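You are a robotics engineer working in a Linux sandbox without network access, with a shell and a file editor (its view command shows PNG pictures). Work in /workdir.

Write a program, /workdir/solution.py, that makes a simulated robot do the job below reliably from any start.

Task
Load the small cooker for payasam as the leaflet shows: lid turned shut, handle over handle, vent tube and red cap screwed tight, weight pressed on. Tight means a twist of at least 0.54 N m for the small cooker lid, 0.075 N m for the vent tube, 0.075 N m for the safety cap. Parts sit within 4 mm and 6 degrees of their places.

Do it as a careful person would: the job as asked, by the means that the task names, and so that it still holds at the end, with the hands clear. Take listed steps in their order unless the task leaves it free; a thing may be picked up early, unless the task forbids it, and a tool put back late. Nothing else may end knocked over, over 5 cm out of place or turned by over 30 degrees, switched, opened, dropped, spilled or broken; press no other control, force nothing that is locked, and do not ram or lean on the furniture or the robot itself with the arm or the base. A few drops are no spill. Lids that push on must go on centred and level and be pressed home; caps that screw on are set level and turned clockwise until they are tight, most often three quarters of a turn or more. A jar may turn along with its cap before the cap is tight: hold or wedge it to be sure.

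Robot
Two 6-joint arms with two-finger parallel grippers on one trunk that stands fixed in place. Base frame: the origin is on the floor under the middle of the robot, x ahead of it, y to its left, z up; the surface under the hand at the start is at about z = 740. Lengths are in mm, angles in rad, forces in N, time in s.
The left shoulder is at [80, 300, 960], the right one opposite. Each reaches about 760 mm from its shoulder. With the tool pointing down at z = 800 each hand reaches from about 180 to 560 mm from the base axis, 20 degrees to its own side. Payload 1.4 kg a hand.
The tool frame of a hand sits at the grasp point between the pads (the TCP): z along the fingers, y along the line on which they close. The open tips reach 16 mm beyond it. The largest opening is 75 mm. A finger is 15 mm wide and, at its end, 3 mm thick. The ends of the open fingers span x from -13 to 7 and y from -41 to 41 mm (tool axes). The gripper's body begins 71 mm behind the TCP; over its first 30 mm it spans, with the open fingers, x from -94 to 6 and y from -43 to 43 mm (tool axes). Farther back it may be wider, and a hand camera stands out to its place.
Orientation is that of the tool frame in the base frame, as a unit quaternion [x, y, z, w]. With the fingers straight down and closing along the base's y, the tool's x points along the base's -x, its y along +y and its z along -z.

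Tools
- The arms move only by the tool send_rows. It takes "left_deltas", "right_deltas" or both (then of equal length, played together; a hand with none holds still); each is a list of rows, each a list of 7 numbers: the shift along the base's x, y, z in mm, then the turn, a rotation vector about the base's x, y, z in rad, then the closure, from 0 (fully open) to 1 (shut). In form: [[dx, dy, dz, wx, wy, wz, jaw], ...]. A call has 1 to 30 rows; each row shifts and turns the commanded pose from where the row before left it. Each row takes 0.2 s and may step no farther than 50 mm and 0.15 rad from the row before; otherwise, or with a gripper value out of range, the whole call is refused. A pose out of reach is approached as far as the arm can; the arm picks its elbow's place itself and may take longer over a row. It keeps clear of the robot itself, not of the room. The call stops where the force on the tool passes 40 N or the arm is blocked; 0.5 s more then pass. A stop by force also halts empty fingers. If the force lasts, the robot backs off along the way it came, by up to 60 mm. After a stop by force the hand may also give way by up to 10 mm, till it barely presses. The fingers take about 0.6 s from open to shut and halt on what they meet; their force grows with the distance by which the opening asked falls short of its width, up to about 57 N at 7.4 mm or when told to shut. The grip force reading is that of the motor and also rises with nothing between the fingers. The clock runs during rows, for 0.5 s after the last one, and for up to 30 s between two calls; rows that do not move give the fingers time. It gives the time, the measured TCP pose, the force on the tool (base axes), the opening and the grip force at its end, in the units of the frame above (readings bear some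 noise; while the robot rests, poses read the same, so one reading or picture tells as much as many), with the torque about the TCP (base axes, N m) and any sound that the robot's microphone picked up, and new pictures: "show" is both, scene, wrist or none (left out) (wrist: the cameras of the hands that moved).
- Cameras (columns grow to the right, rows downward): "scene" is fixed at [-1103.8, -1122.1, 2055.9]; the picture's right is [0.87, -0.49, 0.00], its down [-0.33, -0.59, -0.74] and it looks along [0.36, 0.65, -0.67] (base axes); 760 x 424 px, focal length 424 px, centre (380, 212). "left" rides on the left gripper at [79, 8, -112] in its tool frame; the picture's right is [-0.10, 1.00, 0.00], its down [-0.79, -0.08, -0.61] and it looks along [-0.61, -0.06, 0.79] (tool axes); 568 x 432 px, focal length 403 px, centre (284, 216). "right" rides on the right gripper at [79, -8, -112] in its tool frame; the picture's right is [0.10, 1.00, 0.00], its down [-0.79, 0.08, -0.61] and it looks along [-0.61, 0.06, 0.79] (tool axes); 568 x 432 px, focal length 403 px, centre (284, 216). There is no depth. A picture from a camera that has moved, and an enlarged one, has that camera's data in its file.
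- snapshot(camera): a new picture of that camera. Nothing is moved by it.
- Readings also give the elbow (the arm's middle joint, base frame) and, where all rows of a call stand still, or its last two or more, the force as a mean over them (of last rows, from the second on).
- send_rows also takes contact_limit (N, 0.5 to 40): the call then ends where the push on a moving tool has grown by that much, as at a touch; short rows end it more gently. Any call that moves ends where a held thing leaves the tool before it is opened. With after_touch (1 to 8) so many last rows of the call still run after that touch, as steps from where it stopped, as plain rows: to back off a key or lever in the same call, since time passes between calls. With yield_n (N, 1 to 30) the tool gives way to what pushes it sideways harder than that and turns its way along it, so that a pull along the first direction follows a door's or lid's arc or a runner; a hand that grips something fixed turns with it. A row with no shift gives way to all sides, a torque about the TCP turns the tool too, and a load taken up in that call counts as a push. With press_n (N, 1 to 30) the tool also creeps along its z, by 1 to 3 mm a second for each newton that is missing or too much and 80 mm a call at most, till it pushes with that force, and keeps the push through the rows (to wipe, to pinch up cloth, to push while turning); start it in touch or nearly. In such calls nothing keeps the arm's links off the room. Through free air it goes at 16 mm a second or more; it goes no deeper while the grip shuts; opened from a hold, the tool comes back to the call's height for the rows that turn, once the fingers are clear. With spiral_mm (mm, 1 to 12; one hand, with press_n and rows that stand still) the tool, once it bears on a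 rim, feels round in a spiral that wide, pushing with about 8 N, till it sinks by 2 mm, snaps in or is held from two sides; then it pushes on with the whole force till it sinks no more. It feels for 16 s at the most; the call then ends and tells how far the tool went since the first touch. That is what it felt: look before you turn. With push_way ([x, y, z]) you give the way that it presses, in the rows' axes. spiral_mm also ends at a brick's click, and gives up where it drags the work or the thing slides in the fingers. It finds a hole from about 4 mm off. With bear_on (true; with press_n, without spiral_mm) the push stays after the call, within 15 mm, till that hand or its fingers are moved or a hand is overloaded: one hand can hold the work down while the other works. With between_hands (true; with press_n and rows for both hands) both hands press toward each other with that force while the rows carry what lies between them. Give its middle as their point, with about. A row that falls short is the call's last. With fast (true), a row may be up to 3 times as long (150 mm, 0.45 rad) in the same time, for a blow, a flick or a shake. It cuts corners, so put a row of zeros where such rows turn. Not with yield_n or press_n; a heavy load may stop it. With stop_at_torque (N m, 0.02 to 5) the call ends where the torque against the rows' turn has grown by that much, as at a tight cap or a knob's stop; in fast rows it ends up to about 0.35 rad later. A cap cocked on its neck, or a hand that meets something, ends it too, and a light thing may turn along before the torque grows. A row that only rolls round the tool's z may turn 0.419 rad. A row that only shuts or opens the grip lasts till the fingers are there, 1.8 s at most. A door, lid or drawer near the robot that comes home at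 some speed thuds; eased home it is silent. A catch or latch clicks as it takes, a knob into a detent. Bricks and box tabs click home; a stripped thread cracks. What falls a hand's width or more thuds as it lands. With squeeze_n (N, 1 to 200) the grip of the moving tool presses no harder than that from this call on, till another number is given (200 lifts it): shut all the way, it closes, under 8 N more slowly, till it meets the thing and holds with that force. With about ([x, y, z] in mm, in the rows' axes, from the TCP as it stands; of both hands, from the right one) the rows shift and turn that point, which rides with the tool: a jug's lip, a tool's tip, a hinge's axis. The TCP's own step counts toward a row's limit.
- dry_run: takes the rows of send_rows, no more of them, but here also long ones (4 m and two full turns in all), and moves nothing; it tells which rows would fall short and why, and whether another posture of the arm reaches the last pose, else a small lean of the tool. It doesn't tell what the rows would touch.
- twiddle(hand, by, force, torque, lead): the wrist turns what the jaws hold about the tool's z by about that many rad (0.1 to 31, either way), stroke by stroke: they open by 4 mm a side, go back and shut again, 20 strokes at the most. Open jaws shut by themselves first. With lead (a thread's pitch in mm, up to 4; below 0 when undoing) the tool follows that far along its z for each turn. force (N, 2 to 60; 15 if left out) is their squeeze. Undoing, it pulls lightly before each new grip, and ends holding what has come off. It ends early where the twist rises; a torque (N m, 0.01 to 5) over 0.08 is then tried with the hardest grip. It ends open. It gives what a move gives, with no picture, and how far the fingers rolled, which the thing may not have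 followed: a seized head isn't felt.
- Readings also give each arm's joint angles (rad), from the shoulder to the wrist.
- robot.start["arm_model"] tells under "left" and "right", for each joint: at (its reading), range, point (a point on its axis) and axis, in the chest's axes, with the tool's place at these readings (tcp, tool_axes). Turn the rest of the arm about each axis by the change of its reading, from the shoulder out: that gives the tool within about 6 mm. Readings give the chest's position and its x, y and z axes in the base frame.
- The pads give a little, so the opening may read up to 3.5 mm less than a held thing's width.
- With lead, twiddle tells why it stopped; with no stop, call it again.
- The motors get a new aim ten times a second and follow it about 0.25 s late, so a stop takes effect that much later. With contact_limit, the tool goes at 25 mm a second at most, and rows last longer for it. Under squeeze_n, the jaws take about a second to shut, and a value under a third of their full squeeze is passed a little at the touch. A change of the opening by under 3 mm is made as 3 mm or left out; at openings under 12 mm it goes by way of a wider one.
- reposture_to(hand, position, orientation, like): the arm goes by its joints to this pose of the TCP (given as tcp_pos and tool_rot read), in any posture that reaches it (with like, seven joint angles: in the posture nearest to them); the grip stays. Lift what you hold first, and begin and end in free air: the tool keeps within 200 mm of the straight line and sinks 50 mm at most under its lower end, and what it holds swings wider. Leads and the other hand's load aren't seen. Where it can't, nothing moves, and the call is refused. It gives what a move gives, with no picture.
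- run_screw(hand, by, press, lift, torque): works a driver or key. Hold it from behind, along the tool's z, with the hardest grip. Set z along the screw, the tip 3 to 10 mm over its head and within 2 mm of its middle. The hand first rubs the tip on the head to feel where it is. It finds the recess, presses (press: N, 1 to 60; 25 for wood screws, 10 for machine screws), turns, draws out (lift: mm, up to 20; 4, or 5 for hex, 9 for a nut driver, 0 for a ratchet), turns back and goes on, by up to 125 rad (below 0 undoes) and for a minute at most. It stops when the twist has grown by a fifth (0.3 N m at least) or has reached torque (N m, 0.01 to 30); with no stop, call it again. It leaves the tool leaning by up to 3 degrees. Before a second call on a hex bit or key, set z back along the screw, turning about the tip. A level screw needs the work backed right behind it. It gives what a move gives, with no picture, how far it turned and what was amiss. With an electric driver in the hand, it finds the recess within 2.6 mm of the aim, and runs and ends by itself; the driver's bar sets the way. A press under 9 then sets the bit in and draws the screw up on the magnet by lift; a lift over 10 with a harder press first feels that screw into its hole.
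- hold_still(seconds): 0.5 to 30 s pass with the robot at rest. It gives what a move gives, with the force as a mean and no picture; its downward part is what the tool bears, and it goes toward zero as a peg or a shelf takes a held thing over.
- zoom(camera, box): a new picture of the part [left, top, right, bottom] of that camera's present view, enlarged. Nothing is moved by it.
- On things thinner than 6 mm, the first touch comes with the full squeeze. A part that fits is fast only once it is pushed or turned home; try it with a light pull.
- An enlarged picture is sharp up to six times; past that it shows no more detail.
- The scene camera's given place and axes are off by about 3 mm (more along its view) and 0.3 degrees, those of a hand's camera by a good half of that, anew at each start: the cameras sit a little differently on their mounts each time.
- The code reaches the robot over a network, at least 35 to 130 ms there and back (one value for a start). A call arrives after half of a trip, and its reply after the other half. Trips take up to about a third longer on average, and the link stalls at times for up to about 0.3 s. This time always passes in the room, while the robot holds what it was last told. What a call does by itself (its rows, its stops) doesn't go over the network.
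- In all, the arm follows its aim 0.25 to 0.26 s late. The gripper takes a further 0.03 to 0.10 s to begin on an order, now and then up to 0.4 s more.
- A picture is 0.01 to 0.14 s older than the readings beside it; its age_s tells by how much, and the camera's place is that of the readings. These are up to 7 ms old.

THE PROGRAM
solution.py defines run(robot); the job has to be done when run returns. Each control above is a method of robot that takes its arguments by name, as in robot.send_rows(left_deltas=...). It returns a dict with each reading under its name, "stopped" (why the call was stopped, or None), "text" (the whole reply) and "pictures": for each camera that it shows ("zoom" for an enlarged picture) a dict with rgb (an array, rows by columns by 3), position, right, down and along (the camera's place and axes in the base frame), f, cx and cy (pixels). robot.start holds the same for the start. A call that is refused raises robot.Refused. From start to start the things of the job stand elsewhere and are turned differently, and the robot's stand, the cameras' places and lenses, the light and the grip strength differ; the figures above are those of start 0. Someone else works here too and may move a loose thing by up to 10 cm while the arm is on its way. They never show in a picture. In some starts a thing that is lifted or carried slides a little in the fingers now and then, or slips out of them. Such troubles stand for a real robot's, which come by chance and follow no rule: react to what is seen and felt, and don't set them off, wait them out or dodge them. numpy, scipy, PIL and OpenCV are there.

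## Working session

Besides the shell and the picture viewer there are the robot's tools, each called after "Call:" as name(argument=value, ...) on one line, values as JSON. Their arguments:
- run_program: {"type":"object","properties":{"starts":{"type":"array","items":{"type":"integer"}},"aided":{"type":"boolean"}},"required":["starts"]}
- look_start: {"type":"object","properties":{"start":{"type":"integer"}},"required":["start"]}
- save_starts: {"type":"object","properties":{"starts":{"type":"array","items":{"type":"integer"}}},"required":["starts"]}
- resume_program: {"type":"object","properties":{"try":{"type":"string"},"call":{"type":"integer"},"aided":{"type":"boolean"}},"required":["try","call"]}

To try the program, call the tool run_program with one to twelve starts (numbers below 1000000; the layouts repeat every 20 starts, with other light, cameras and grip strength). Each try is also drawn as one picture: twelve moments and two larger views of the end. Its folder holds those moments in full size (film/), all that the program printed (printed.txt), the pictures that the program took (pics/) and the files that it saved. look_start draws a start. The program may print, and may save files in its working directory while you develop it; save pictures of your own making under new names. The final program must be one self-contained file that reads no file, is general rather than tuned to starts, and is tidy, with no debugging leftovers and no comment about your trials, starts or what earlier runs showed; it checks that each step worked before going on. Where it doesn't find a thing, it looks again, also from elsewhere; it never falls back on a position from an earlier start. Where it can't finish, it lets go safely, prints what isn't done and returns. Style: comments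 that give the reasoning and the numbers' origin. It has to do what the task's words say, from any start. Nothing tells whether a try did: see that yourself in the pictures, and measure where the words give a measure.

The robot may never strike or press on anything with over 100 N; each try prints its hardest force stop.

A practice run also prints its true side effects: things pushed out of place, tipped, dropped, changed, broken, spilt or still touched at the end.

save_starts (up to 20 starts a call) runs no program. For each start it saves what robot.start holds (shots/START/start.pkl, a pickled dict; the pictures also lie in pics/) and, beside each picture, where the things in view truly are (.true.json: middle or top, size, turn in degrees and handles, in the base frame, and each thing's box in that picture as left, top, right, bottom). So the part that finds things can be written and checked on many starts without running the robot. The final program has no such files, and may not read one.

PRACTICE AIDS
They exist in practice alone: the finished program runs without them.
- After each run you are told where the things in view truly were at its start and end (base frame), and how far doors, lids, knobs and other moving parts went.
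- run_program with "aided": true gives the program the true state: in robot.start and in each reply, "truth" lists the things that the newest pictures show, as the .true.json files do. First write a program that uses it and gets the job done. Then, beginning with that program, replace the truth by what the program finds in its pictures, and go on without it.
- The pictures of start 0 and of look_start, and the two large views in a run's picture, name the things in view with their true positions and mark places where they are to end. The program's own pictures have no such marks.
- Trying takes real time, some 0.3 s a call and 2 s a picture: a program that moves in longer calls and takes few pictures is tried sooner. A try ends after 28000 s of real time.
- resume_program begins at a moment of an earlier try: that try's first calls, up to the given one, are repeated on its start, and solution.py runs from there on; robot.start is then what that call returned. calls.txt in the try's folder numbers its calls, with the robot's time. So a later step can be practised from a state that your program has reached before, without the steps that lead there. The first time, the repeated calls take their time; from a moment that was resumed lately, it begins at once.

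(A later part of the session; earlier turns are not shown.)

```bash
cd /workdir && cat src/55_finding.py src/60_table.py
```

```text
# ---------------------------------------------------------------- finding things from above

CELL = 2.0
MAP = np.stack(np.meshgrid(np.arange(120, 900, CELL), np.arange(-860, 640, CELL), 0, indexing="ij"), -1)[:, :, 0]
SPIN = pose(Rz(np.arange(0, 360, 10) * DEG))
# The share of its edges that a fit needs to count as found. Shapes laid on the wrong thing stay under 0.35.
FOUND = 0.4


def borne_out(found, least=FOUND, handle=False):
    """Whether a fit is to be trusted. A pot's circles fit at any turn, so a handle in view has to fit, too."""
    far = found.hits[norm((found.points - found.place)[:, :2]) > 97]
    return found.support > least and found.count >= 25 and (far.mean() > 0.25 if len(far) >= 10 else not handle)


def peaks(score, count, apart):
    """Places on the map of the highest local maxima, with their scores."""
    size = int(apart / CELL) | 1
    i, j = np.nonzero((score == cv2.dilate(score, np.ones((size, size)))) & (score > 0))
    return [(MAP[i[k], j[k]], score[i[k], j[k]]) for k in np.argsort(-score[i, j])[:count]]


def circle_score(views, radii, z):
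    """For each place on the map, how well level circles round it at the height z lie on edges."""
    along, seen = np.zeros(MAP.shape[:2] + (2,), np.float32), np.zeros(MAP.shape[:2], np.float32)
    for view in views:
        uv = view.project(MAP + UP * z)
        free = cv2.erode(sample(view.free, uv), np.ones((3, 3))) * (norm(MAP + UP * z - view.eye) < 650)
        root = np.sqrt(sample(blurred(view.rgb, 1.0), uv) + 4)
        gx, gy = cv2.Scharr(root, -1, 0, 1) / 32, cv2.Scharr(root, -1, 1, 0) / 32
        xx, yy, xy = (gx * gx).sum(2), (gy * gy).sum(2), (gx * gy).sum(2)
        along += np.dstack([xx - yy, 2 * xy]) * (free / (xx + yy + 0.6))[..., None]
        seen += free
    span = np.arange(-100, 101, CELL)
    x, y = np.meshgrid(span, span, indexing="ij")
    band = sum(np.exp(-((np.hypot(x, y) - radius) / 2) ** 2) for radius in radii)
    band, twice = band / band.sum(), 2 * np.arctan2(y, x)
    total = cv2.filter2D(along[..., 0], -1, band * np.cos(twice)) + cv2.filter2D(along[..., 1], -1, band * np.sin(twice))
    return total / (cv2.filter2D(seen, -1, band) + 0.3)


def face_of(view, centre):
    """What a round thing's face looks like: "yellow", "brown", "holed", "plain" or None."""
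    points = centre + np.concatenate([ring(radius, 0, 2.0)[:, 0] for radius in range(20, 47, 3)])
    uv = view.project(points[view.sees(points)])
    if len(uv) < 100:
        return None
    red, green, blue = np.median(sample(view.rgb, uv), 0) + 1
    if blue < 0.65 * red:  # green lies 0.7 of the way from blue to red in dal, 0.35 in jaggery
        return "yellow" if green - blue > 0.53 * (red - blue) else "brown"
    if green > 1.25 * red:
        return None
    # The grid's holes make the brightness vary by 0.3 or more; plain steel stays under 0.15.
    grey, scale = view.rgb.sum(2), view.pixels_per_mm(centre)
    detail = sample(blurred(grey, 1.2 * scale), uv) / (sample(blurred(grey, 4 * scale), uv) + 10)
    return "holed" if np.ptp(np.percentile(detail, (10, 90))) > 0.2 else "plain"


def best_of(edges, poses, views, blur_mm):
    """The one of the poses at which the edges lie best on those in the views, and its score."""
    points, tangents = apply(poses, edges[:, 0]), edges[:, 1] @ poses[:, :3, :3].swapaxes(1, 2)
    score = sum(view.agreement(points, tangents, blur_mm).mean(1) for view in views)
    return poses[score.argmax()], score.max()


def with_holes(grid, view, found, about, hidden=None):
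    """The grid's rims are faint. Its holes, laid in at the turn that suits best, fix its pose far better."""
    T, _ = best_of(HOLES, found.T @ pose(Rz(np.arange(60) * DEG)), [view], 1.0)
    return fit(lambda eye: np.concatenate([grid.shape(eye), HOLES]), [view], T, (1, 1, 1), (1, 1, 1), about, hidden)


def find_large(part, views, bottom):
    """A rough fit of a round part whose underside is at the height bottom, or None."""
    z = bottom + part.circles[0][1]
    for place, score in peaks(circle_score(views, [radius for radius, _ in part.circles], z), 8, 40):
        T = pose(p=place + UP * bottom)
        if part.handled:
            T, _ = best_of(part.shape(UP * 300), T @ pose(Rz(np.arange(0, 360, 1.5) * DEG)), views, 2.0)
        outline = apply(T, part.shape(UP * 300)[:, 0])
        view = max(views, key=lambda v: v.sees(outline).mean() - norm(v.eye - T[:3, 3]) / 1000)
        if score > 0.08 and (not part.face or face_of(view, place + UP * (z - 6)) == part.face):
            found = fit(part.shape, [view], T, (3, 3, 4), (0.3, 0.3, 1.5))
            if borne_out(found, 0.3, part.handled and found.support < 0.55):
                return found
    return None


def find_small(part, view, near, floor):
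    """The fit of a small part that stands or lies within some 20 mm of the place near."""
    shifts = np.stack(grid_of(np.arange(-20, 21, 2.0), np.arange(-20, 21, 2.0), 0), 1)
    lying = pose(p=near * [1, 1, 0] + UP * (floor + part.radius)) @ SPIN @ pose(Ry(np.pi / 2)) @ at(z=-0.35 * part.height)
    guesses = [best_of(part.shape(apply(inv(T), view.eye))[::2], shifted(T, shifts), [view], 1.0)
               for T in [at(near[0], near[1], floor), *lying]]
    guesses = guesses[:1] + sorted(guesses[1:], key=lambda guess: -guess[1])[:4]
    return max((fit(part.shape, [view], T, (1.5, 1.5, 3), (3, 3, 5), apply(T, UP * part.height / 2), grain=0.25)
                for T, _ in guesses), key=lambda found: found.support)


def resting(part, T, eye, floor):
    """A small part's fitted pose, moved along the line of sight till it rests on the floor; its y axis lies level."""
    middle, axis = apply(T, UP * part.height / 2), T[:3, 2] if T[2, 2] < 0.9 else UP
    R = Rz(bearing(axis)) @ Ry(angle_between(axis, UP))
    height = floor - ((part.corners - UP * part.height / 2) @ R.T)[:, 2].min()
    return pose(R, middle + (middle - eye) * (height - middle[2]) / (middle - eye)[2]) @ at(z=-part.height / 2)


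def colour_map(views, z, known):
    """For each place on the map the shares of the views that show it coloured, grey, glinting and red.

    What the known things cover in a view is left out. Places that no view shows have no shares.
    """
    votes, seen = np.zeros(MAP.shape[:2] + (4,), np.float32), np.zeros(MAP.shape[:2] + (1,), np.float32)
    for view in views:
        free = view.free.copy()
        for thing in known:
            for solid in thing.solids:
                corners = apply(thing.T, solid.corners())
                if ((corners - view.eye) @ view.camera[:3, 2]).min() > 20:
                    hull = cv2.convexHull(np.round(view.project(corners)).astype(np.int32))
                    cv2.fillPoly(free, [hull], 0)
                    cv2.polylines(free, [hull], True, 0, 7)
        # Where a tray borders on wood the colours blend to grey; such thin lines don't count.
        green = view.greenness()
        grey = cv2.morphologyEx((np.abs(green) < 0.08).astype(np.uint8), cv2.MORPH_OPEN, np.ones((3, 3))) > 0
        # Glare on the table is grey, too, but smooth; a small steel part has light next to dark.
        light, size = blurred(view.rgb.sum(2), 0.7), int(8 * view.f / (view.eye[2] - z)) | 1
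        glinting = grey & (cv2.erode(light, np.ones((size, size))) < 0.65 * cv2.dilate(light, np.ones((size, size))))
        uv, rays = view.project(MAP + UP * z), MAP + UP * z - view.eye
        weight = (sample(free, uv) * (rays[..., 2] / norm(rays)) ** 4)[..., None]  # steep views count most
        votes += weight * sample(np.dstack([~grey, grey, glinting, green < -0.4]).astype(np.float32), uv)
        seen += weight
    return np.moveaxis(votes / (seen + 0.01), -1, 0)


def largest(mask):
    """The places on the map that make up the largest patch of a mask."""
    _, labels, stats, _ = cv2.connectedComponentsWithStats(mask.astype(np.uint8))
    return MAP[labels == 1 + stats[1:, cv2.CC_STAT_AREA].argmax()] if len(stats) > 1 else np.zeros((0, 3))


def hull_of(places):
    return cv2.convexHull(places[:, :2].astype(np.float32))[:, 0].astype(float)


def inside(hull, points):
    """How far points lie inside a convex outline that runs counterclockwise."""
    along = unit(np.roll(hull, -1, 0) - hull)
    away = points[..., None, :2] - hull
    return (along[:, 0] * away[..., 1] - along[:, 1] * away[..., 0]).min(-1)


def table_and_leaflet(views, known, trays):
    """The table top's outline, and the leaflet as an obstacle (None where none is seen)."""
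    coloured, grey, _, _ = colour_map(views, TABLE, known)
    # Furniture beside the table may be coloured, too: no more than 40 mm beyond the trays' ends is trusted.
    wood = (coloured > 0.6) & (np.abs(MAP[..., 1] - trays[:, 1].mean()) < np.ptp(trays[:, 1]) / 2 + TRAY_HALF[1] + 40)
    top = hull_of(largest(cv2.morphologyEx(wood.astype(np.uint8), cv2.MORPH_OPEN, np.ones((5, 5)))))
    paper = largest(cv2.morphologyEx(((grey > 0.6) & (inside(top, MAP) > 10)).astype(np.uint8), cv2.MORPH_OPEN, np.ones((9, 9))))
    if len(paper) * CELL ** 2 < 5000:
        return top, None
    # Its foot is the longest side that faces the robot; it leans back from there by 36 degrees.
    hull = cv2.approxPolyDP(hull_of(paper).astype(np.float32), 4, True)[:, 0].astype(float)
    sides = np.roll(hull, -1, 0) - hull
    k = sides[:, 1].argmin()
    T = pose(Rz(bearing(sides[k]) + np.pi / 2), [*hull[k], TABLE])
    across = apply(inv(T), paper)[:, 1]
    return top, Thing("leaflet", [Box((0, 60), (across.min(), across.max()), (0, 330))], T @ pose(Ry(36 * DEG)))


def specks(red, views, known, top, leaflet):
    """Places within reach where a small red or else steel part may be, the likeliest first."""
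    share = colour_map(views, TRAY_FLOOR + 8, known)[3 if red else 2]
    share *= (inside(top, MAP) > 10) & (np.minimum(*(norm((MAP - point)[..., :2]) for point in SHOULDER.values())) < 760)
    if leaflet:
        share *= distance([Box((-10, 400), (leaflet.solids[0].low[1] - 10, leaflet.solids[0].high[1] + 10), (-9, 9))],
                          pose(Rz(leaflet.yaw), leaflet.place), MAP + UP * TABLE) > 0
    return [place + UP * (TRAY_FLOOR + 8) for place, score in peaks(blurred(share, 3), 8, 40) if score > 0.08]


# ---------------------------------------------------------------- what is on the table

# Tool places (mm), headings and tilts (degrees) from which a hand sees its half of the table.
# They use every wrist joint over a wide range, which the calibration needs.
OUTLOOKS = {"left": [(300, 300, 1000, 0, 0), (240, 460, 1040, -90, 30), (280, 380, 1000, -45, -15), (400, 160, 1000, -75, -15),
                     (260, 170, 1000, 80, 20), (240, 220, 1000, 30, -15), (480, 340, 1000, 30, -15), (240, 420, 1000, -30, -15)],
            "right": [(300, -330, 1000, 0, 0), (260, -300, 1000, 75, 10), (240, -420, 1000, 30, -15), (360, -540, 1000, -75, -15),
                      (280, -340, 1000, -60, -15), (240, -200, 1000, -90, 30), (240, -220, 1000, -30, -15), (480, -260, 1000, -15, -15)]}
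PARKED = {"left": pose(DOWN, (270, 400, 1010)), "right": pose(DOWN, (270, -430, 1010))}
TRAY_SOLIDS = [Box((-150, 150), (-210, 210), (0, 4)),
               *(Box((x - 3, x + 3), (-210, 210), (0, 10.5)) for x in (-147, 147)),
               *(Box((-150, 150), (y - 3, y + 3), (0, 10.5)) for y in (-207, 207))]


class Table:
    """What the robot knows of the things before it, and how it looks at them and moves among them."""

    def __init__(self, rig):
        self.rig = rig
        self.parts = make_parts()
        self.cooker, self.gasket, self.lid = self.parts[0], *self.parts[5:7]
        self.loaded = []       # the parts that are in or on the cooker
        self.carried = None    # the part that is in a hand
        self.trays, self.furniture, self.top, self.leaflet = [], [], None, None

    def things(self, *without):
        return [thing for thing in (*self.furniture, self.leaflet, *self.parts)
                if thing is not None and thing.T is not None and thing not in without]

    def off_trays(self, places):
        """Signed distance of places from the nearer tray."""
        return np.min([outside_tray(places, tray) for tray in self.trays], 0)

    def floor(self, places):
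        return np.where(self.off_trays(places) < 0, TRAY_FLOOR, TABLE)

    def put(self, part, T):
        """Notes a part's pose. The cooker takes along what is loaded, and so does the lid once it is on."""
        group = [self.cooker, *self.loaded]
        if part.T is not None and part in group and part in (self.cooker, self.lid):
            change = T @ inv(part.T)
            for member in group:
                member.T = change @ member.T
        part.T = T

    # ------------------------------------------------------------ moving

    def go(self, hand, goal, without=(), load=None, upright=None):
        path = []
        for leg in route(hand, goal, self.things(*without), load, upright):
            path += [*leg, leg[-1]]  # a row at rest keeps the lagging arm from cutting the corner
        why = hand.follow(path)
        if why:
            raise Trouble(f"the {hand.side} hand was stopped on its way ({why})")

    def park(self, *hands):
        for hand in hands:
            if norm(gap(hand.tool, PARKED[hand.side])[0]) > 30:
                self.go(hand, PARKED[hand.side])

    def viewpoint(self, hand, target, reach, things):
        """The tool pose that shows target from most nearly above and reach away, and how good it is."""
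        azimuth, tilt = grid_of(bearing(target - SHOULDER[hand.side]) + np.arange(-105, 106, 15) * DEG, np.arange(-45, 31, 7.5) * DEG)
        R = Rz(azimuth) @ Ry(tilt) @ DOWN
        sight = hand.mount[:3, :3] @ unit([0, -0.23, 1])  # the middle of what the gripper leaves free
        T = pose(R, target - R @ (hand.mount[:3, 3] + reach * sight))
        good = (merit(hand, T[:, None], things, 15, 30, opening=FULL_OPENING)
                - 1.2 * angle_between(R @ sight, -UP) - 0.1 * np.abs(hand.joints_for(T)[:, 5]))
        return T[good.argmax()], good.max()

    def look_at(self, target, reach, hands=None):
        """A view of target by the hand that gets the best one."""
        options = [(*self.viewpoint(hand, target, reach + more, self.things()), hand)
                   for more in (0, 50) for hand in hands or self.rig.hands]
        T, good, hand = max(options[:len(options) // 2], key=lambda option: option[1])
        if good == -np.inf:
            T, good, hand = max(options, key=lambda option: option[1])
        if good == -np.inf:
            raise Trouble("no hand can get a look at the place")
        self.park(self.rig.other(hand))
        hand.open_to(FULL_OPENING)
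        self.go(hand, T)
        return hand.look()

    # ------------------------------------------------------------ looking

    def overview(self):
        """Views from all outlooks. They lie above everything within reach."""
        self.park(*self.rig.hands)
        views = []
        for hand in self.rig.hands:
            hand.open_to(FULL_OPENING)
            for *place, azimuth, tilt in OUTLOOKS[hand.side]:
                hand.follow(by_joints(hand, hand.tool, pose(Rz(azimuth * DEG) @ Ry(tilt * DEG) @ DOWN, place)))
                views.append(hand.look())
            hand.follow(by_joints(hand, hand.tool, PARKED[hand.side]))
        return views

    def survey(self):
        """Calibrates both arms and finds what is on the table."""
        views = self.overview()
        trays = []
        for hand in self.rig.hands:
            own = [view for view in views if view.hand is hand]
            hand.mount = camera_mount(hand.side)
            calibrate_mount(hand, own[:4])
            for view in own:
                view.update()
            trays.append(rough_tray(own, hand.side))
        self.trays, miss = calibrate(self.rig, views, trays)
        if miss > 2.0:
            raise Trouble("the trays' outlines don't fit the pictures")
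        self.furniture = [Thing("tray", TRAY_SOLIDS, pose(Rz(yaw), (x, y, TABLE))) for x, y, yaw in self.trays]
        for part in self.parts:
            if not part.small:
                self.spot_large(part, views)
        self.top, self.leaflet = table_and_leaflet(views, [part for part in self.parts if part.T is not None], self.trays)
        self.spot_small(views)
        for part in self.parts:
            if part.T is None:
                self.locate(part)

    def spot_large(self, part, views):
        """Seeks a large part all over the views. Tells whether it was found."""
        on_cooker = part is self.lid and part in self.loaded
        found = find_large(part, views, part.place[2] if on_cooker else TABLE if part is self.cooker else TRAY_FLOOR)
        if found:
            height = part.place[2] if on_cooker else self.floor(found.place)
            self.put(part, pose(Rz(bearing(found.T[:3, 0])), [*found.place[:2], height]))
        return found is not None

    def spot_small(self, views):
        """Takes a close look at each speck in the views until no small part is missing."""
        for red in (False, True):
            for place in specks(red, views, [part for part in self.parts if part.T is not None], self.top, self.leaflet):
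                missing = [part for part in self.parts if part.small and part.T is None and (part.face == "red") == red]
                if missing and all(norm((part.middle - place)[:2]) > 25 for part in self.parts if part.T is not None):
                    self.identify(missing, place)

    def identify(self, candidates, place):
        """Looks closely at a place and notes which of the small parts is there, if any."""
        try:
            hand = self.look_at(place, 190).hand
        except Trouble:
            return False
        view = hand.zoom(place, 42)
        fits = [find_small(part, view, place, self.floor(place)) for part in candidates]
        part, found = max(zip(candidates, fits), key=lambda pair: pair[1].support)
        if borne_out(found):
            part.T = resting(part, found.T, view.eye, self.floor(found.place))
        return borne_out(found)

    def outermost(self, part):
        """Once the lid is on, the cooker is told by it."""
        return self.lid if part is self.cooker and self.lid in self.loaded else part

    def screens(self, part):
        """The things that may hide some of a large part. The pot may hide its own handle."""
        pot = self.cooker.body if part is self.cooker else self.cooker
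        tall = [self.carried, *self.parts[7:]] if part is self.lid else [pot, *(thing for thing in (self.gasket, self.lid) if thing in self.loaded), self.carried]
        return [thing for thing in tall if thing not in (part, None) and thing.T is not None]

    def covered_shape(self, eye):
        """The cooker's shape with the gasket hiding its rim."""
        off = apply(inv(self.cooker.T), self.gasket.place)[:2] if self.gasket in self.loaded else (0, 0)
        seat = np.array([*off, GASKET_SEAT])
        return np.concatenate([self.gasket.shape(eye - seat) + [seat, np.zeros(3)], lugs_shape(eye)])

    def fit_level(self, part, view, spread, aslant):
        """The best fit of a large part that stands level. In a view that is aslant a handle is too vague to go by."""
        hidden, turns, fits = hidden_by(self.screens(part)), part.handled and not aslant, []
        for shape in [part.shape, self.covered_shape] if part is self.cooker else [part.shape]:
            shape = shape if turns else without_handle(shape)
            found = fit(shape, [view], part.T, (spread, spread, 3), (0, 0, 3 * turns), part.middle, hidden)
            fits.append(found)
            if turns:  # its circles fit at any turn, so the turn is sought on its own
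                T, _ = best_of(shape(apply(inv(found.T), view.eye)), found.T @ pose(Rz(np.arange(-45, 46) * DEG)), [view], 1.0)
                if norm(gap(T, found.T)[1]) > 1.5 * DEG:
                    fits.append(fit(shape, [view], T, (1.5, 1.5, 2), (0, 0, 1), None, hidden))
        return max(fits, key=lambda found: found.support)

    def measure(self, part, view, spread=6.0, aslant=False):
        """Corrects the pose of a part that rests near where it is thought to be. Tells whether it is there."""
        part = self.outermost(part)
        if part.small:
            lying = part.T[2, 2] < 0.9
            view = view.hand.zoom(part.middle, 22 + 1.5 * spread)
            found = fit(part.shape, [view], part.T, (spread, spread, 2), (2 * lying, 2 * lying, 6 * lying), part.middle, grain=0.25)
        else:
            found = self.fit_level(part, view, spread, aslant)
            if part is not self.cooker and part not in self.loaded:
                # What has been dropped may rest askew on a tray's rim.
                askew = fit(part.shape, [view], part.T, (spread, spread, 5), (5, 5, 3 * part.handled), part.middle,
                            hidden_by(self.screens(part)))
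                if borne_out(askew) and (askew.support > found.support + 0.15 or part.T[2, 2] < np.cos(2 * DEG)):
                    part.T = askew.T
                    return True
        if not borne_out(found):
            return False
        # The part's height is known from what it rests on, so what the fit finds amiss there is the arm's own error.
        error = apply(found.T @ inv(part.T), part.middle)[2] - part.middle[2]
        if found.support > 0.6:
            view.hand.correct_height(0.7 * error)
            view.update()
        self.put(part, raised(found.T, -error))
        return True

    def look_over(self, part, hands=None):
        """A view that takes in a whole large part, handle and all."""
        return self.look_at(apply(part.T, [35 * part.handled, 0, part.circles[0][1]]), 150 + 1.5 * part.radius, hands)

    def locate(self, part):
        """Finds a part anew: first round the place where it was, then anywhere on the table. Gives a view of a large one."""
        if part.small:
            last, part.T = None if part.T is None else part.middle, None
            if last is not None and not self.identify([part], last):
                self.spot_small([self.look_at(last, 280)])
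            if part.T is None:
                self.spot_small(self.overview())
            if part.T is not None:
                return None
        else:
            part = self.outermost(part)
            for near in (True, True, False, False):
                view = part.T is not None and self.look_over(part)
                if view and self.measure(part, view):
                    return view
                if not (near and view and self.spot_large(part, [view])) and not self.spot_large(part, self.overview()):
                    break
        raise Trouble(f"the {part.name} is nowhere to be seen")
```

```bash
cd /workdir && ls runs | tail -8; cat last.sh; cat mk.sh; ls exp tools; grep -E "TROUBLE" runs/039_start3/log.txt | cut -c1-160
```

```text
035_start0
035_start3
036_start0
037_start0
038_start0
039_start2
039_start3
039_start5
#!/bin/bash
# last.sh RUN [from] [count] [width]
cd /workdir; grep '^#' runs/$1/log.txt | sed 's/  */ /g; s/\[ /[/g; s/ \]/]/g; s/^# //' | awk -v a=${2:-0} '$1+0>=a || $1!~/^[0-9]/' | head -${3:-80} | cut -c1-${4:-150}
#!/bin/bash
cd /workdir; cat src/*.py exp/logger.py exp/trace.py "$@" > solution.py; python3 -m py_compile solution.py
exp:
base0.py
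common.py
d1.py
e1.py
e10.py
e11.py
e12.py
e13.py
e14.py
e15.py
e16.py
e2.py
e3.py
e4.py
e5.py
e6.py
e7.py
e8.py
e9.py
inlook.py
land.py
logger.py
m1.py
m2.py
m3.py
m4.py
m5.py
m6.py
state.py
trace.py
truths.py

tools:
ba.py
ba2.py
cal2.py
cal3.py
cal4.py
cal5.py
cal6.py
cal7.py
cp.py
dev.py
dims.py
ed.py
errm.py
errm2.py
errm3.py
fits.py
full.py
hits.py
inpot.py
lay.py
meas.py
offl.py
pics.py
plans.py
plot.py
radial.py
replay.py
rs.py
rz.py
sfm.py
stud.py
surv.py
tr.py
traycal.py
vis.py
# 89 TROUBLE the grid is not where it was
# 103 TROUBLE the grid is not where it was
# 117 TROUBLE the grid is not where it was
# 272 TROUBLE the jaggery pan slipped out of the fingers
# 291 TROUBLE the jaggery pan slipped out of the fingers
# 532 TROUBLE the lid does not turn shut
# 718 TROUBLE the vent tube is nowhere to be seen
# 796 TROUBLE the vent tube is nowhere to be seen
# 870 TROUBLE the vent tube met something on its way down
# 982 TROUBLE the vent tube is nowhere to be seen
# 1065 TROUBLE the vent tube is nowhere to be seen
# 1147 TROUBLE the vent tube is nowhere to be seen
```

```bash
cd /workdir && cat exp/logger.py exp/trace.py exp/m3.py exp/land.py | head -220
```

```text
import pickle, time as _time
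class Logged:
    """dev only: records every call"""
    def __init__(s, robot):
        s._r=robot; s.start=robot.start; s.Refused=robot.Refused; s.log=[]; s.f=open('log.txt','w'); s.truth={}
        s.note_truth(robot.start)
    def note_truth(s,r):
        for t in r.get('truth') or []: s.truth[t['name']]=t
    def __getattr__(s,n):
        def call(**kw):
            r=getattr(s._r,n)(**kw); s.note_truth(r)
            s.log.append((n,kw,r))
            extra=[l for l in r['text'].split('\n') if not l.startswith(('left_','right_','chest','time','left joints','right joints')) and 'its own' not in l]
            h='left' if 'left_deltas' in kw or kw.get('hand')=='left' else 'right'
            if n not in('zoom','snapshot'):
                s.f.write(f"{len(s.log)} t{r.get('time')} {n} {h} {({k:(len(v) if k.endswith('deltas') else v) for k,v in kw.items()})} p{r.get(h+'_tcp_pos')} F{r.get(h+'_contact_force')} M{r.get(h+'_ft_torque')} w{r.get(h+'_gripper_width')} g{r.get(h+'_gripper_force')} {r['stopped'] or ''} {' | '.join(extra)}\n")
            else: s.f.write(f"{len(s.log)} {n} {kw}\n")
            s.f.flush(); return r
        return call
    def say(s,*a): s.f.write('# '+' '.join(str(x) for x in a)+'\n'); s.f.flush()
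    def save(s,extra=None): pickle.dump((s.start,s.log,extra),open('log.pkl','wb'))
np.set_printoptions(suppress=True,precision=2,linewidth=200)


import traceback, inspect as _inspect
TN={'cooker':'small cooker','grid':'cooker grid','dal pan':'dal pan','jaggery pan':'jaggery pan','pan cover':'pan cover','gasket':'rubber gasket','lid':'small cooker lid','vent tube':'vent tube','red cap':'safety cap','weight':'whistle weight'}
DEV={}
def tplace(name):
    t=DEV['R'].truth.get(TN[name])
    if t is None: return None
    c=np.array(t['centre'],float)
    return c-{'cooker':42.7,'lid':48}.get(name,0)*heading(t['yaw']*DEG)-UP*(t['size'][2]/2 if name not in('vent tube','red cap','weight') else 0)
def say(*a): DEV['R'].say(len(DEV['R'].log),*a)
def tell(name,rel=True):
    p=tplace(name)
    if p is None: return ''
    t=DEV['R'].truth[TN[name]]; c=tplace('cooker')
    return f"TRUE{p-(c if rel and name!='cooker' else 0)} y{t['yaw']:.0f} t{t['tilt']}"
def wrapf(owner,name,after):
    f=owner[name] if isinstance(owner,dict) else getattr(owner,name)
    def g(*a,**k):
        r=f(*a,**k); after(r,*a,**k); return r
    if isinstance(owner,dict): owner[name]=g
    else: setattr(owner,name,g)
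def who(shape):
    return next((p.name for p in DEV['J'].table.parts if p.shape is shape),{'<lambda>':'grid' if DEV['J'].table.carried else 'x'}.get(shape.__name__,shape.__name__))
def after_fit(r,shape,views,guess,*a,**k):
    caller=_inspect.stack()[2].function
    if caller=='<genexpr>': caller=_inspect.stack()[3].function
    if caller in('find_large','calibrate_mount','find_small') or r.support<.3 and 'covered' in str(shape): return
    n=who(shape); e=''
    if n in TN and tplace(n) is not None:
        p=next(p for p in DEV['J'].table.parts if p.name==n); e=f"err{(apply(r.T,UP*p.height/2) if p.small else r.place)-tplace(n)}"
    say(' fit',caller,n,views[0].hand.side[0],f's{r.support:.2f} n{r.count} d{r.place-guess[:3,3]} tilt{angle_between(r.T[:3,2],UP)/DEG:.1f}',e)
    DEV['fits'].append((len(DEV['R'].log),n,r.T,guess,views[0].camera,r.support))
wrapf(globals(),'fit',after_fit)
wrapf(globals(),'find_small',lambda r,part,*a:say(' small',part.name,f's{r.support:.2f} n{r.count} tilt{angle_between(r.T[:3,2],UP)/DEG:.0f}','err',None if tplace(part.name) is None else apply(r.T,UP*part.height/2)-tplace(part.name)))
wrapf(globals(),'find_large',lambda r,part,*a:say(' large',part.name,r and f's{r.support:.2f} err{None if tplace(part.name) is None else r.place-tplace(part.name)}'))
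wrapf(globals(),'calibrate',lambda r,*a:say('calib',round(r[1],2)))
wrapf(globals(),'lower',lambda r,h,*a:say(' lower',round(r,1),h.force))
wrapf(Hand,'grip',lambda r,h,*a:say(' grip',r,h.force))
wrapf(Handler,'plan',lambda r,s,part,*a,**k:say('plan',part.name,r and f'{r.hand.side} {r.good:.2f} pick{r.pick[:3,3].round()} z{r.pick[:3,2]} place{r.place[:3,3].round()} z{r.place[:3,2]} w{r.grasp.width}'))
wrapf(Job,'inspect',lambda r,s,part,*a:say('inspect',part.name,r,*((part.place-s.cooker.place,tell(part.name)) if r else ())))
_Tinit=Trouble.__init__
def _ti(s,*a): _Tinit(s,*a); say('TROUBLE',*a)
Trouble.__init__=_ti
_Jinit=Job.__init__
def _ji(s,robot): _Jinit(s,robot); DEV['J']=s
Job.__init__=_ji
def state_of(J):
    t=J.table
    return dict(cal=[(h.offsets,h.stand,h.mount,h.drift,h.jaw) for h in J.rig.hands],T=[p.T for p in t.parts],loaded=[p.name for p in t.loaded],trays=t.trays,top=t.top,
        leaflet=t.leaflet and (t.leaflet.solids[0].low,t.leaflet.solids[0].high,t.leaflet.T))
def checkpoint(name):
    DEV['cp'][name]=(len(DEV['R'].log),pickle.dumps(state_of(DEV['J']))); say('CHECKPOINT',name)
def begin(R):
    J=Job(R); t=J.table
    if 'STATE' not in globals():
        t.survey(); checkpoint('survey'); return J
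    s=pickle.loads(STATE)
    for h,c in zip(J.rig.hands,s['cal']): h.offsets,h.stand,h.mount,h.drift,h.jaw=c; h.look()
    for p,T in zip(t.parts,s['T']): p.T=T
    t.loaded=[p for n in s['loaded'] for p in t.parts if p.name==n]; t.trays=s['trays']; t.top=s['top']
    t.furniture=[Thing("tray", TRAY_SOLIDS, pose(Rz(yaw), (x, y, TABLE))) for x, y, yaw in t.trays]
    if s['leaflet']: t.leaflet=Thing('leaflet',[Box(*np.array(s['leaflet'][:2]).T)],s['leaflet'][2])
    return J
def traced(main):
    def run(robot):
        R=DEV['R']=Logged(robot); DEV['fits']=[]; DEV['cp']={}
        try: main(R)
        except Exception as e:
            R.say('CRASH',traceback.format_exc().replace('\n','\n# ')); print('CRASH',repr(e)[:150])
        J=DEV['J']; R.save(dict(fits=DEV['fits'],cp=DEV['cp'],cal=[[h.offsets,h.stand,h.mount] for h in J.rig.hands]))
    return run

wrapf(Hand,'sink',lambda r,h,d:say(' sink',d,round(r,1),h.force))
wrapf(Job,'see_lid',lambda r,s:say('see_lid',r,f'apart{wrap(s.lid.yaw-s.cooker.yaw)/DEG:.1f}',tell('lid'),tell('cooker')))
wrapf(Job,'tighten_lid',lambda r,s:say('tighten',r))
wrapf(Job,'twist',lambda r,s,h,p,a:say('twist',p.name,round(a/DEG),'M',r,tell(p.name)))
wrapf(Job,'on_post',lambda r,s,p,v:say('on_post',p.name,r,tell(p.name),tell('cooker')))
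@traced
def run(R):
    J=begin(R)
    steps=[(p.name,J.load,p) for p in J.layers]+[('lid',J.close_lid),('vent tube',J.screw_on,J.vent),('red cap',J.screw_on,J.cap),('weight',J.press_on,J.weight)]
    for name,*step in steps:
        if name in [p.name for p in J.table.loaded] or name in globals().get('SKIP',()): continue
        attempt(J,*step); checkpoint(name)
        if name==globals().get('UNTIL'): break
    J.table.park(*J.rig.hands)
wrapf(Job,'see_handles',lambda r,s,h:say('see_handles',f'lid{s.lid.yaw/DEG:.1f} apart{s.apart/DEG:.1f}',tell('lid'),tell('cooker')))
_rel=Handler.release
def _release(s,T):
    p=s.held.part; h=s.held.hand
    if p.name in LAYERS:
        h.look(); t=DEV['R'].truth[TN[p.name]]; H=h.tool@inv(s.held.G); c=DEV['J'].cooker.place
        DEV['rel']=(p.name,unit(H[:3,2]*[1,1,0]),angle_between(H[:3,2],UP)/DEG,t['tilt'],H[:3,3]-c,np.array(t['centre'])-H[:3,2]*t['size'][2]/2-tplace('cooker'),h.width,h.force[2])
    _rel(s,T)
Handler.release=_release
def landed(r,s,part,*a):
    if r and DEV.get('rel') and DEV['rel'][0]==part.name:
        n,d,te,tt,est,tru,w,f=DEV.pop('rel'); B=np.array([d,np.cross(UP,d),UP]); fin=tplace(n)-tplace('cooker')
        say('LAND',n,f'tilt{te:.0f}/{tt} w{w} f{f} est{(B@est).round(1)} true{(B@tru).round(1)} final{(B@fin).round(1)} t{DEV["R"].truth[TN[n]]["tilt"]} seen{(B@(part.place-s.cooker.place)).round(1)}')
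wrapf(Job,'inspect',landed)
```

```bash
cd /workdir && ./last.sh 039_start3 60 400 170 | awk '$1+0<=135' | head -50
```

```text
62 fit fit_level cooker r s0.63 n164 d[-0.76 -1.68 -1.03] tilt0.0 err[1.41 -1.7 -1.03]
62 plan cooker right 3.00 pick[349. -83. 843.] z[-0. 0. -1.] place[231. 24. 843.] z[0. 0. -1.] w30.0
65 fit fit_level cooker r s0.64 n64 d[-1.39 1.88 0.73] tilt0.0 err[0.02 0.18 0.73]
65 fit fit_level covered_shape r s0.55 n63 d[-1.94 1.88 0.55] tilt0.0 
69 fit fit_level cooker r s0.62 n61 d[1.77 1.89 -0.25] tilt0.0 err[1.78 2.08 -0.25]
69 fit fit_level covered_shape r s0.59 n64 d[-1.37 0.08 -1.49] tilt0.0 
72 lower 1.0 [0. -0.2 0.1]
73 grip 29.0 [-1.3 -0.4 -0.6]
80 fit fit_level cooker r s0.70 n164 d[8.8 -7.63 -1.44] tilt0.0 err[0.04 -2.48 -1.44]
80 fit fit_level covered_shape r s0.44 n131 d[7.91 -7.05 -1.12] tilt0.0 
80 fit inspect grid r s0.16 n58 d[12.35 5.81 1.45] tilt0.7 err[-171.42 -186.54 1.45]
80 inspect grid False
86 fit fit_level body l s0.43 n152 d[3.07 -0.3 3.06] tilt0.0 
86 fit measure grid l s0.51 n181 d[3.16 0.24 4.03] tilt5.6 err[4.48 -1.48 4.03]
86 plan grid left 1.94 pick[488. 144. 772.] z[-0.17 -0.3 -0.94] place[302. -75. 795.] z[-0.21 -0.34 -0.92] w3
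89 fit fit_level body l s0.40 n85 d[0.39 1.77 3.49] tilt0.0 
89 fit measure grid l s0.41 n89 d[-0.5 0.29 2.42] tilt1.2 err[3.88 -1.72 2.42]
89 TROUBLE the grid is not where it was
95 fit fit_level cooker r s0.70 n166 d[0.09 0.67 -0.64] tilt0.0 err[0.14 -1.81 -0.64]
95 fit fit_level covered_shape r s0.37 n128 d[-0.63 1.09 -0.34] tilt0.0 
95 fit inspect grid r s0.16 n60 d[12.14 1.66 1.29] tilt1.4 err[-171.54 -190.02 1.29]
95 inspect grid False
99 fit fit_level body l s0.46 n166 d[0.07 0.04 4.58] tilt0.0 
99 fit measure grid l s0.48 n174 d[0.09 0.11 4.49] tilt1.3 err[4.47 -1.91 4.49]
99 plan grid left 1.94 pick[484. 135. 772.] z[-0.12 -0.32 -0.94] place[302. -75. 795.] z[-0.21 -0.34 -0.92] w3
103 fit fit_level body l s0.35 n72 d[0.37 0.07 4.25] tilt0.0 
103 fit measure grid l s0.39 n81 d[-0.47 -2.63 2.17] tilt1.4 err[3.98 -4.6 2.17]
103 TROUBLE the grid is not where it was
109 fit fit_level cooker r s0.69 n161 d[0.27 -0.66 -0.11] tilt0.0 err[0.41 -2.47 -0.11]
109 fit fit_level covered_shape r s0.36 n121 d[-0.38 -0.19 0.08] tilt0.0 
109 fit inspect grid r s0.18 n66 d[11.86 2.18 1.11] tilt1.0 err[-171.55 -190.16 1.11]
109 inspect grid False
113 fit fit_level body l s0.52 n188 d[-0.52 -0.7 2.83] tilt0.0 
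113 fit measure grid l s0.50 n182 d[-0.77 -0.85 3.48] tilt1.1 err[3.68 -2.83 3.48]
113 plan grid left 1.94 pick[481. 124. 772.] z[-0.06 -0.34 -0.94] place[302. -75. 795.] z[-0.21 -0.34 -0.92] w3
117 fit fit_level body l s0.37 n76 d[0.9 1.15 4.45] tilt0.0 
117 fit measure grid l s0.38 n80 d[0.42 -1.53 2.24] tilt1.3 err[4.35 -4.21 2.24]
117 TROUBLE the grid is not where it was
123 fit fit_level cooker r s0.68 n161 d[-0.56 0.25 -0.25] tilt0.0 err[-0.15 -2.22 -0.25]
123 fit fit_level covered_shape r s0.37 n126 d[-1.29 0.66 -0.03] tilt0.0 
123 fit inspect grid r s0.15 n54 d[12.13 4.73 0.81] tilt1.0 err[-171.84 -187.36 0.81]
123 inspect grid False
127 fit fit_level body l s0.47 n172 d[-0.14 0.02 3.71] tilt0.0 
127 fit measure grid l s0.49 n178 d[-0.18 0.08 3.74] tilt1.7 err[3.75 -2.59 3.74]
127 plan grid left 1.94 pick[480. 114. 772.] z[0. -0.34 -0.94] place[302. -75. 795.] z[-0.21 -0.34 -0.92] w3
131 fit fit_level body l s0.51 n105 d[0.78 0.54 4.02] tilt0.0 
131 fit measure grid l s0.50 n102 d[0.84 -0.88 2.85] tilt0.7 err[4.63 -3.54 2.85]
135 fit fit_level body l s0.48 n90 d[0.74 2.07 3.38] tilt0.0 
135 fit measure grid l s0.52 n100 d[0.82 0.08 1.76] tilt0.9 err[5.38 -2.04 1.76]
```

```bash
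cd /workdir && cat tools/hits.py tools/replay.py | head -70; python3 tools/hits.py 039_start3 grid 2 1.0 86 89
```

```text
# hits.py RUN name cols scale calls... : refit (polish) and draw hits green, misses magenta
import sys; sys.path.insert(0,'/workdir/tools')
from replay import *
r=Rec(sys.argv[1]); ims=[]; nm=sys.argv[2]
for i in map(int,sys.argv[5:]):
    v=r.view(i); f=max((f for f in r.fits(i) if f[1]==nm),key=lambda f:f[5]); k=2
    F=Search(PARTS[nm].shape,[v],f[2],(1,1,1),(.3,.3,1),grain=.25 if PARTS[nm].small else .5).polish(np.zeros(6)); print(i,round(f[5],2),round(F.support,2),F.count)
    im=cv2.resize(u8(v),None,fx=k,fy=k,interpolation=cv2.INTER_CUBIC); uv=(v.project(F.points)+.5)*k-.5
    dots(im,uv[F.hits],(0,200,0),1.6); dots(im,uv[~F.hits],(255,0,255),1.6)
    ims.append(np.ascontiguousarray(im[:680][::-1,::-1]))
sheet(ims,int(sys.argv[3]),'a',float(sys.argv[4])/2,flip=False)
import sys; sys.path.insert(0,'/workdir/tools')
from offl import *
PARTS={p.name:p for p in make_parts()}
class Rec:
    "a logged run; views are rebuilt with the logged calibration. Call numbers count from 1."
    def __init__(s,run):
        s.start,s.log,s.extra=pickle.load(open(f'/workdir/runs/{run}/log.pkl','rb')); s.rig=Rig(FakeRobot(s.start))
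        for h,c in zip(s.rig.hands,s.extra['cal']): h.offsets,h.stand,h.mount=c[0],c[1] if np.ndim(c[1])==2 else pose(p=c[1]),c[2]
    def side(s,i):
        n,kw,r=s.log[i-1]; return kw.get('camera') or ('left' if 'left_deltas' in kw else 'right')
    def shots(s): return [i+1 for i,(n,kw,r) in enumerate(s.log) if n=='snapshot' or kw.get('show')]
    def view(s,i):
        n,kw,r=s.log[i-1]; h=getattr(s.rig,s.side(i)); j=i-1
        while 'left_tcp_pos' not in s.log[j][2]: j-=1
        s.rig.reply=s.log[j][2]
        h.whole=s.log[max(c for c in s.shots() if c<=i and s.side(c)==h.side)-1][2]['pictures'][h.side]
        v=View(h,r['pictures']['zoom' if n=='zoom' else h.side])
        for f in s.extra.get('fits',[]):
            if f[0]==i: h.stand=shifted(h.stand,f[4][:3,3]-v.eye); v.update(); break
        return v
    def fits(s,i): return [f for f in s.extra['fits'] if f[0]==i]
    def survey(s): return [s.view(i) for i in s.shots()[:16]]
    def truth(s,i):
        d={}
        for n,kw,r in s.log[:i]:
            for t in r.get('truth') or []:
                nm=t['name']
                if nm=='green tray': nm='trayL' if t['centre'][1]>-100 else 'trayR'
                d[nm]=t
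        return d
86 0.51 0.51 180
89 0.41 0.42 92
```

```bash
cd /workdir && cat src/30_vision.py
```

```text
# ---------------------------------------------------------------- pictures

# A finger's outline as the hand camera sees it, in the tool frame with y counted from the pad:
# up the front edge on the outside, and up the back edge on the inside.
FINGER_FRONT = np.array([[7, 3.1, 10], [7, 4.2, 3.7], [7, 6, -4.9], [7, 8.4, -16], [7, 13, -25], [7, 16, -34],
                         [7, 19, -40], [7, 21.5, -48], [7, 23, -53], [7, 23, -71]], float)
FINGER_BACK = np.array([[3, 0, 16.4], [-7, 0, 14], [-12.7, 0, 8.6], [-19, 0, 0], [-25, 0, -13], [-33, 0, -26],
                        [-45, 0, -42], [-60, 0, -60]], float)
RACK_ROW = 332  # the gripper's body fills the picture below this row


def sample(image, uv):
    """Bilinear lookup at points (..., 2); zero outside the image."""
    flat = np.asarray(uv, np.float32).reshape(-1, 2)
    padded = np.zeros(((len(flat) // 1024 + 1) * 1024, 2), np.float32)
    padded[:len(flat)] = flat
    out = cv2.remap(image, padded.reshape(-1, 1024, 2), None, cv2.INTER_LINEAR)
    return out.reshape((-1,) + image.shape[2:])[:len(flat)].reshape(np.shape(uv)[:-1] + image.shape[2:])


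def blurred(image, sigma):
    return cv2.GaussianBlur(image, (0, 0), sigma)


class View:
    """A hand camera's picture with the joint angles at which it was taken."""

    def __init__(self, hand, picture):
        self.hand, self.joints, self.opening = hand, hand.joints, hand.width
        self.rgb = picture["rgb"].astype(np.float32)
        self.f, self.centre = picture["f"], np.array([picture["cx"], picture["cy"]]) - 0.5
        self.whole = hand.whole
        # The square root evens out edges in light and shade.
        root = np.sqrt(blurred(self.rgb, 0.7) + 4)
        self.slope = np.concatenate([cv2.Scharr(root, -1, 1, 0), cv2.Scharr(root, -1, 0, 1)], 2) / 32
        self._edge_maps = {}
        self.update()

    def update(self):
        """Takes over the hand's newest calibration."""
        self.tool = self.hand.tool_at(self.joints)
        self.camera = self.tool @ self.hand.mount
        self.eye = self.camera[:3, 3]
        self.free = self._not_gripper()

    def _not_gripper(self):
        free = np.ones(self.rgb.shape[:2], np.uint8)
        scale = self.f / self.whole["f"]
        free[max(0, int(self.centre[1] + (RACK_ROW - self.whole["cy"]) * scale)):] = 0
        for s in (1, -1):
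            outline = np.vstack([FINGER_FRONT[::-1], FINGER_BACK, [[7, 0, -71]]]) + [0, self.opening / 2, 0]
            polygon = np.round(self.project(apply(self.tool, outline * [1, s, 1]))).astype(np.int32)
            cv2.fillPoly(free, [polygon], 0)
            cv2.polylines(free, [polygon], True, 0, int(10 * scale))
        free[[0, 1, -2, -1]], free[:, [0, 1, -2, -1]] = 0, 0
        return free.astype(np.float32)

    def project(self, points):
        local = (points - self.eye) @ self.camera[:3, :3]
        return self.f * local[..., :2] / np.maximum(local[..., 2:], 1.0) + self.centre

    def local_rays(self, uv):
        return np.concatenate([(uv - self.centre) / self.f, np.ones(np.shape(uv)[:-1] + (1,))], -1)

    def on_plane(self, uv, z):
        d = self.local_rays(np.asarray(uv, float)) @ self.camera[:3, :3].T
        return self.eye + d * (z - self.eye[2]) / np.minimum(d[..., 2:], -0.02)

    def pixels_per_mm(self, point):
        return self.f / max((point - self.eye) @ self.camera[:3, 2], 1.0)

    def sees(self, points):
        return sample(self.free, self.project(points)) > 0.99

    def greenness(self, sigma=0.8):
        """(G - R) / (G + R): about 0.2 on the trays, -0.16 on the wood and 0 on steel and rubber."""
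        c = blurred(self.rgb, sigma)
        return (c[..., 1] - c[..., 0]) / (c[..., 1] + c[..., 0] + 8)

    def edge_map(self, sigma):
        """Edge strength (0 to 1) times the cosine and sine of twice the edge's angle, blurred."""
        sigma = 2.0 ** round(np.log2(max(sigma, 0.5)))
        if not self._edge_maps:
            gx, gy = self.slope[..., :3], self.slope[..., 3:]
            xx, yy, xy = (gx * gx).sum(2), (gy * gy).sum(2), (gx * gy).sum(2)
            self._edge_maps[0.5] = np.dstack([xx - yy, 2 * xy]) * (self.free / (xx + yy + 0.6))[..., None]
        if sigma not in self._edge_maps:
            self._edge_maps[sigma] = blurred(self._edge_maps[0.5], sigma)
        return self._edge_maps[sigma]

    def agreement(self, points, tangents, blur_mm):
        """How well the picture's edges lie along the given ones, point by point."""
        uv = self.project(points)
        t = unit(self.project(points + tangents) - uv)
        found = sample(self.edge_map(blur_mm * self.pixels_per_mm(points.reshape(-1, 3).mean(0))), uv)
        return found[..., 0] * (t[..., 1] ** 2 - t[..., 0] ** 2) - found[..., 1] * 2 * t[..., 0] * t[..., 1]

    def nearest_edges(self, points, tangents, window):
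        """For each point the edge found across it within window pixels: its place, normal and whether there is one."""
        uv = self.project(points)
        t = unit(self.project(points + tangents) - uv)
        normal = np.stack([t[:, 1], -t[:, 0]], 1)
        steps = np.arange(-window - 0.5, window + 0.75, 0.5)
        across = uv[:, None] + normal[:, None] * steps[:, None]
        gx, gy = (sample(np.ascontiguousarray(self.slope[..., k:k + 3]), across) for k in (0, 3))
        g = cv2.GaussianBlur(norm(gx * normal[:, None, :1] + gy * normal[:, None, 1:]), (3, 1), 0)
        peak = (g[:, 1:-1] > g[:, 2:]) & (g[:, 1:-1] >= g[:, :-2]) & (g[:, 1:-1] > 0.3)
        merit = peak * np.sqrt(g[:, 1:-1]) * np.exp(-(steps[1:-1] / window) ** 2)
        k, rows = merit.argmax(1) + 1, np.arange(len(uv))
        a, b, c = g[rows, k - 1], g[rows, k], g[rows, k + 1]
        offset = steps[k] + 0.25 * (a - c) / np.minimum(a - 2 * b + c, -1e-6)
        return uv + normal * offset[:, None], normal, merit.max(1) > 0


# ---------------------------------------------------------------- fitting shapes to edges
# A shape is a function of the eye's place in the thing's own frame. It gives the points and
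# tangents of the edges seen from there, as an array (n, 2, 3).

def ring(radius, z=0.0, spacing=5.0, centre=(0, 0)):
    a = np.linspace(0, 2 * np.pi, max(24, int(2 * np.pi * radius / spacing)), endpoint=False)
    return np.stack([radius * heading(a) + [*centre, z], heading(a + np.pi / 2)], 1)


def segment(a, b, spacing=4.0):
    a, b = np.array(a, float), np.array(b, float)
    n = max(2, int(norm(b - a) / spacing))
    return np.stack([a + (b - a) * ((np.arange(n) + 0.5) / n)[:, None], np.tile(unit(b - a), (n, 1))], 1)


def polyline(points, spacing=4.0):
    return np.concatenate([segment(a, b, spacing) for a, b in zip(points[:-1], points[1:])])


def seen_edges(shape, view, T, hidden):
    edges = shape(apply(inv(T), view.eye))
    points, tangents = apply(T, edges[:, 0]), edges[:, 1] @ T[:3, :3].T
    keep = view.sees(points)
    if hidden is not None:
        keep &= ~hidden(view, points)
    return points[keep], tangents[keep]


class Fit:
    """A fitted pose, with the points of the shape that are in view and which of them lie on edges."""

    def __init__(self, T, points, hits):
        self.T, self.place, self.points, self.hits = T, T[:3, 3], points, hits
        self.count = int(hits.sum())
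        self.support = self.count / (len(hits) + 3)


class Search:
    """Seeks the pose near a guess at which a shape's edges lie on those in the views.

    shifts (mm) and turns (degrees, about the point about) tell how far off the guess may be along
    the base's axes. grain is the size of the finest detail in mm. A pose is given as six numbers x.
    """

    def __init__(self, shape, views, guess, shifts, turns=(0, 0, 0), about=None, hidden=None, grain=0.5):
        self.shape, self.views, self.guess, self.hidden, self.grain = shape, views, guess, hidden, grain
        self.about = guess[:3, 3] if about is None else about
        self.spread = np.maximum(np.concatenate([shifts, np.array(turns) * DEG]), 1e-6)
        self.random = np.random.default_rng(0)

    def placed(self, x):
        return shifted(turned(self.guess, x[3:], self.about), x[:3])

    def edges(self, x):
        seen = [(view, *seen_edges(self.shape, view, self.placed(x), self.hidden)) for view in self.views]
        return [entry for entry in seen if len(entry[1])]

    def ranked(self, x, scatter, count, smear):
        """Random poses round x, best first, and the blur at which they were told apart."""
        trials = x + self.random.standard_normal((count, 6)) @ scatter.T
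        turn = (Rotation.from_rotvec(trials[:, 3:]).as_matrix() @ rot(x[3:]).T).transpose(0, 2, 1)
        score, blur, edges = -0.002 * ((trials / self.spread) ** 2).sum(1), self.grain, self.edges(x)
        total = sum(len(points) for _, points, _ in edges)
        stride = total // 180 + 1
        for view, points, tangents in edges:
            moved = (points[::stride] - self.about - x[:3]) @ turn + self.about + trials[:, None, :3]
            blur = max(self.grain, smear * np.sqrt(((moved - points[::stride]) ** 2).sum(2).mean()))
            score += view.agreement(moved, tangents[::stride] @ turn, blur).sum(1) * stride / total * (blur / self.grain) ** 0.5
        return trials[np.argsort(-score)], blur

    def narrow(self, x, scatter, rounds):
        """A random search that draws closer round its best finds round by round."""
        for _ in range(rounds):
            best, blur = self.ranked(x, scatter, 400, 0.25)
            x = best[:8].mean(0)
            scatter = np.linalg.cholesky(np.cov(best[:25].T) * 1.2 + np.diag((0.02 * self.spread) ** 2))
            if blur <= self.grain:
                break
        return x

    def polish(self, x):
        """Least squares on the nearest edges."""
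        for window in (2.0, 1.5, 1.2, 1.2):
            normal_matrix, gradient = np.diag(self.spread ** -2.0), -x / self.spread ** 2
            tried, misses = np.zeros((0, 3)), np.zeros(0)
            for view, points, tangents in self.edges(x):
                pixel = max(1.0, 0.4 * self.grain * view.pixels_per_mm(points.mean(0)))
                edge, normal, found = view.nearest_edges(points, tangents, window * pixel)
                uv = view.project(points)
                miss = np.where(found, ((edge - uv) * normal).sum(1) / pixel, 9.0)
                moves = [*np.eye(3), *(np.cross(axis, points - self.about - x[:3]) for axis in np.eye(3))]
                J = np.stack([((view.project(points + 1e-3 * m) - uv) * normal).sum(1) for m in moves], 1) * 1e3 / pixel
                # Neighbouring points err together, so each counts as if it were good to a whole pixel.
                weight = found / (1 + (miss / 0.5) ** 2) ** 2
                normal_matrix += J.T @ (J * weight[:, None])
                gradient += J.T @ (miss * weight)
                tried, misses = np.vstack([tried, points]), np.append(misses, miss)
            x = x + np.linalg.solve(normal_matrix, gradient)
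        return Fit(self.placed(x), tried, np.abs(misses) < 0.6)

    def best(self):
        """A rim has edges side by side, and the first find may lie on the wrong one: so try round it, too."""
        first = self.narrow(np.zeros(6), np.diag(self.spread), 9)
        reach = np.minimum(self.spread, np.repeat([5 * self.grain, 2 * DEG], 3))
        trials, starts = self.ranked(first, np.diag(reach), 1500, 0.0)[0][:40], [first]
        for trial in trials:
            if len(starts) < 4 and min(norm((trial - start)[:2]) for start in starts) > 2 * self.grain:
                starts.append(self.narrow(trial, np.diag(0.3 * reach), 2))
        return max(map(self.polish, starts), key=lambda found: found.support)


def fit(*arguments, **options):
    return Search(*arguments, **options).best()
```

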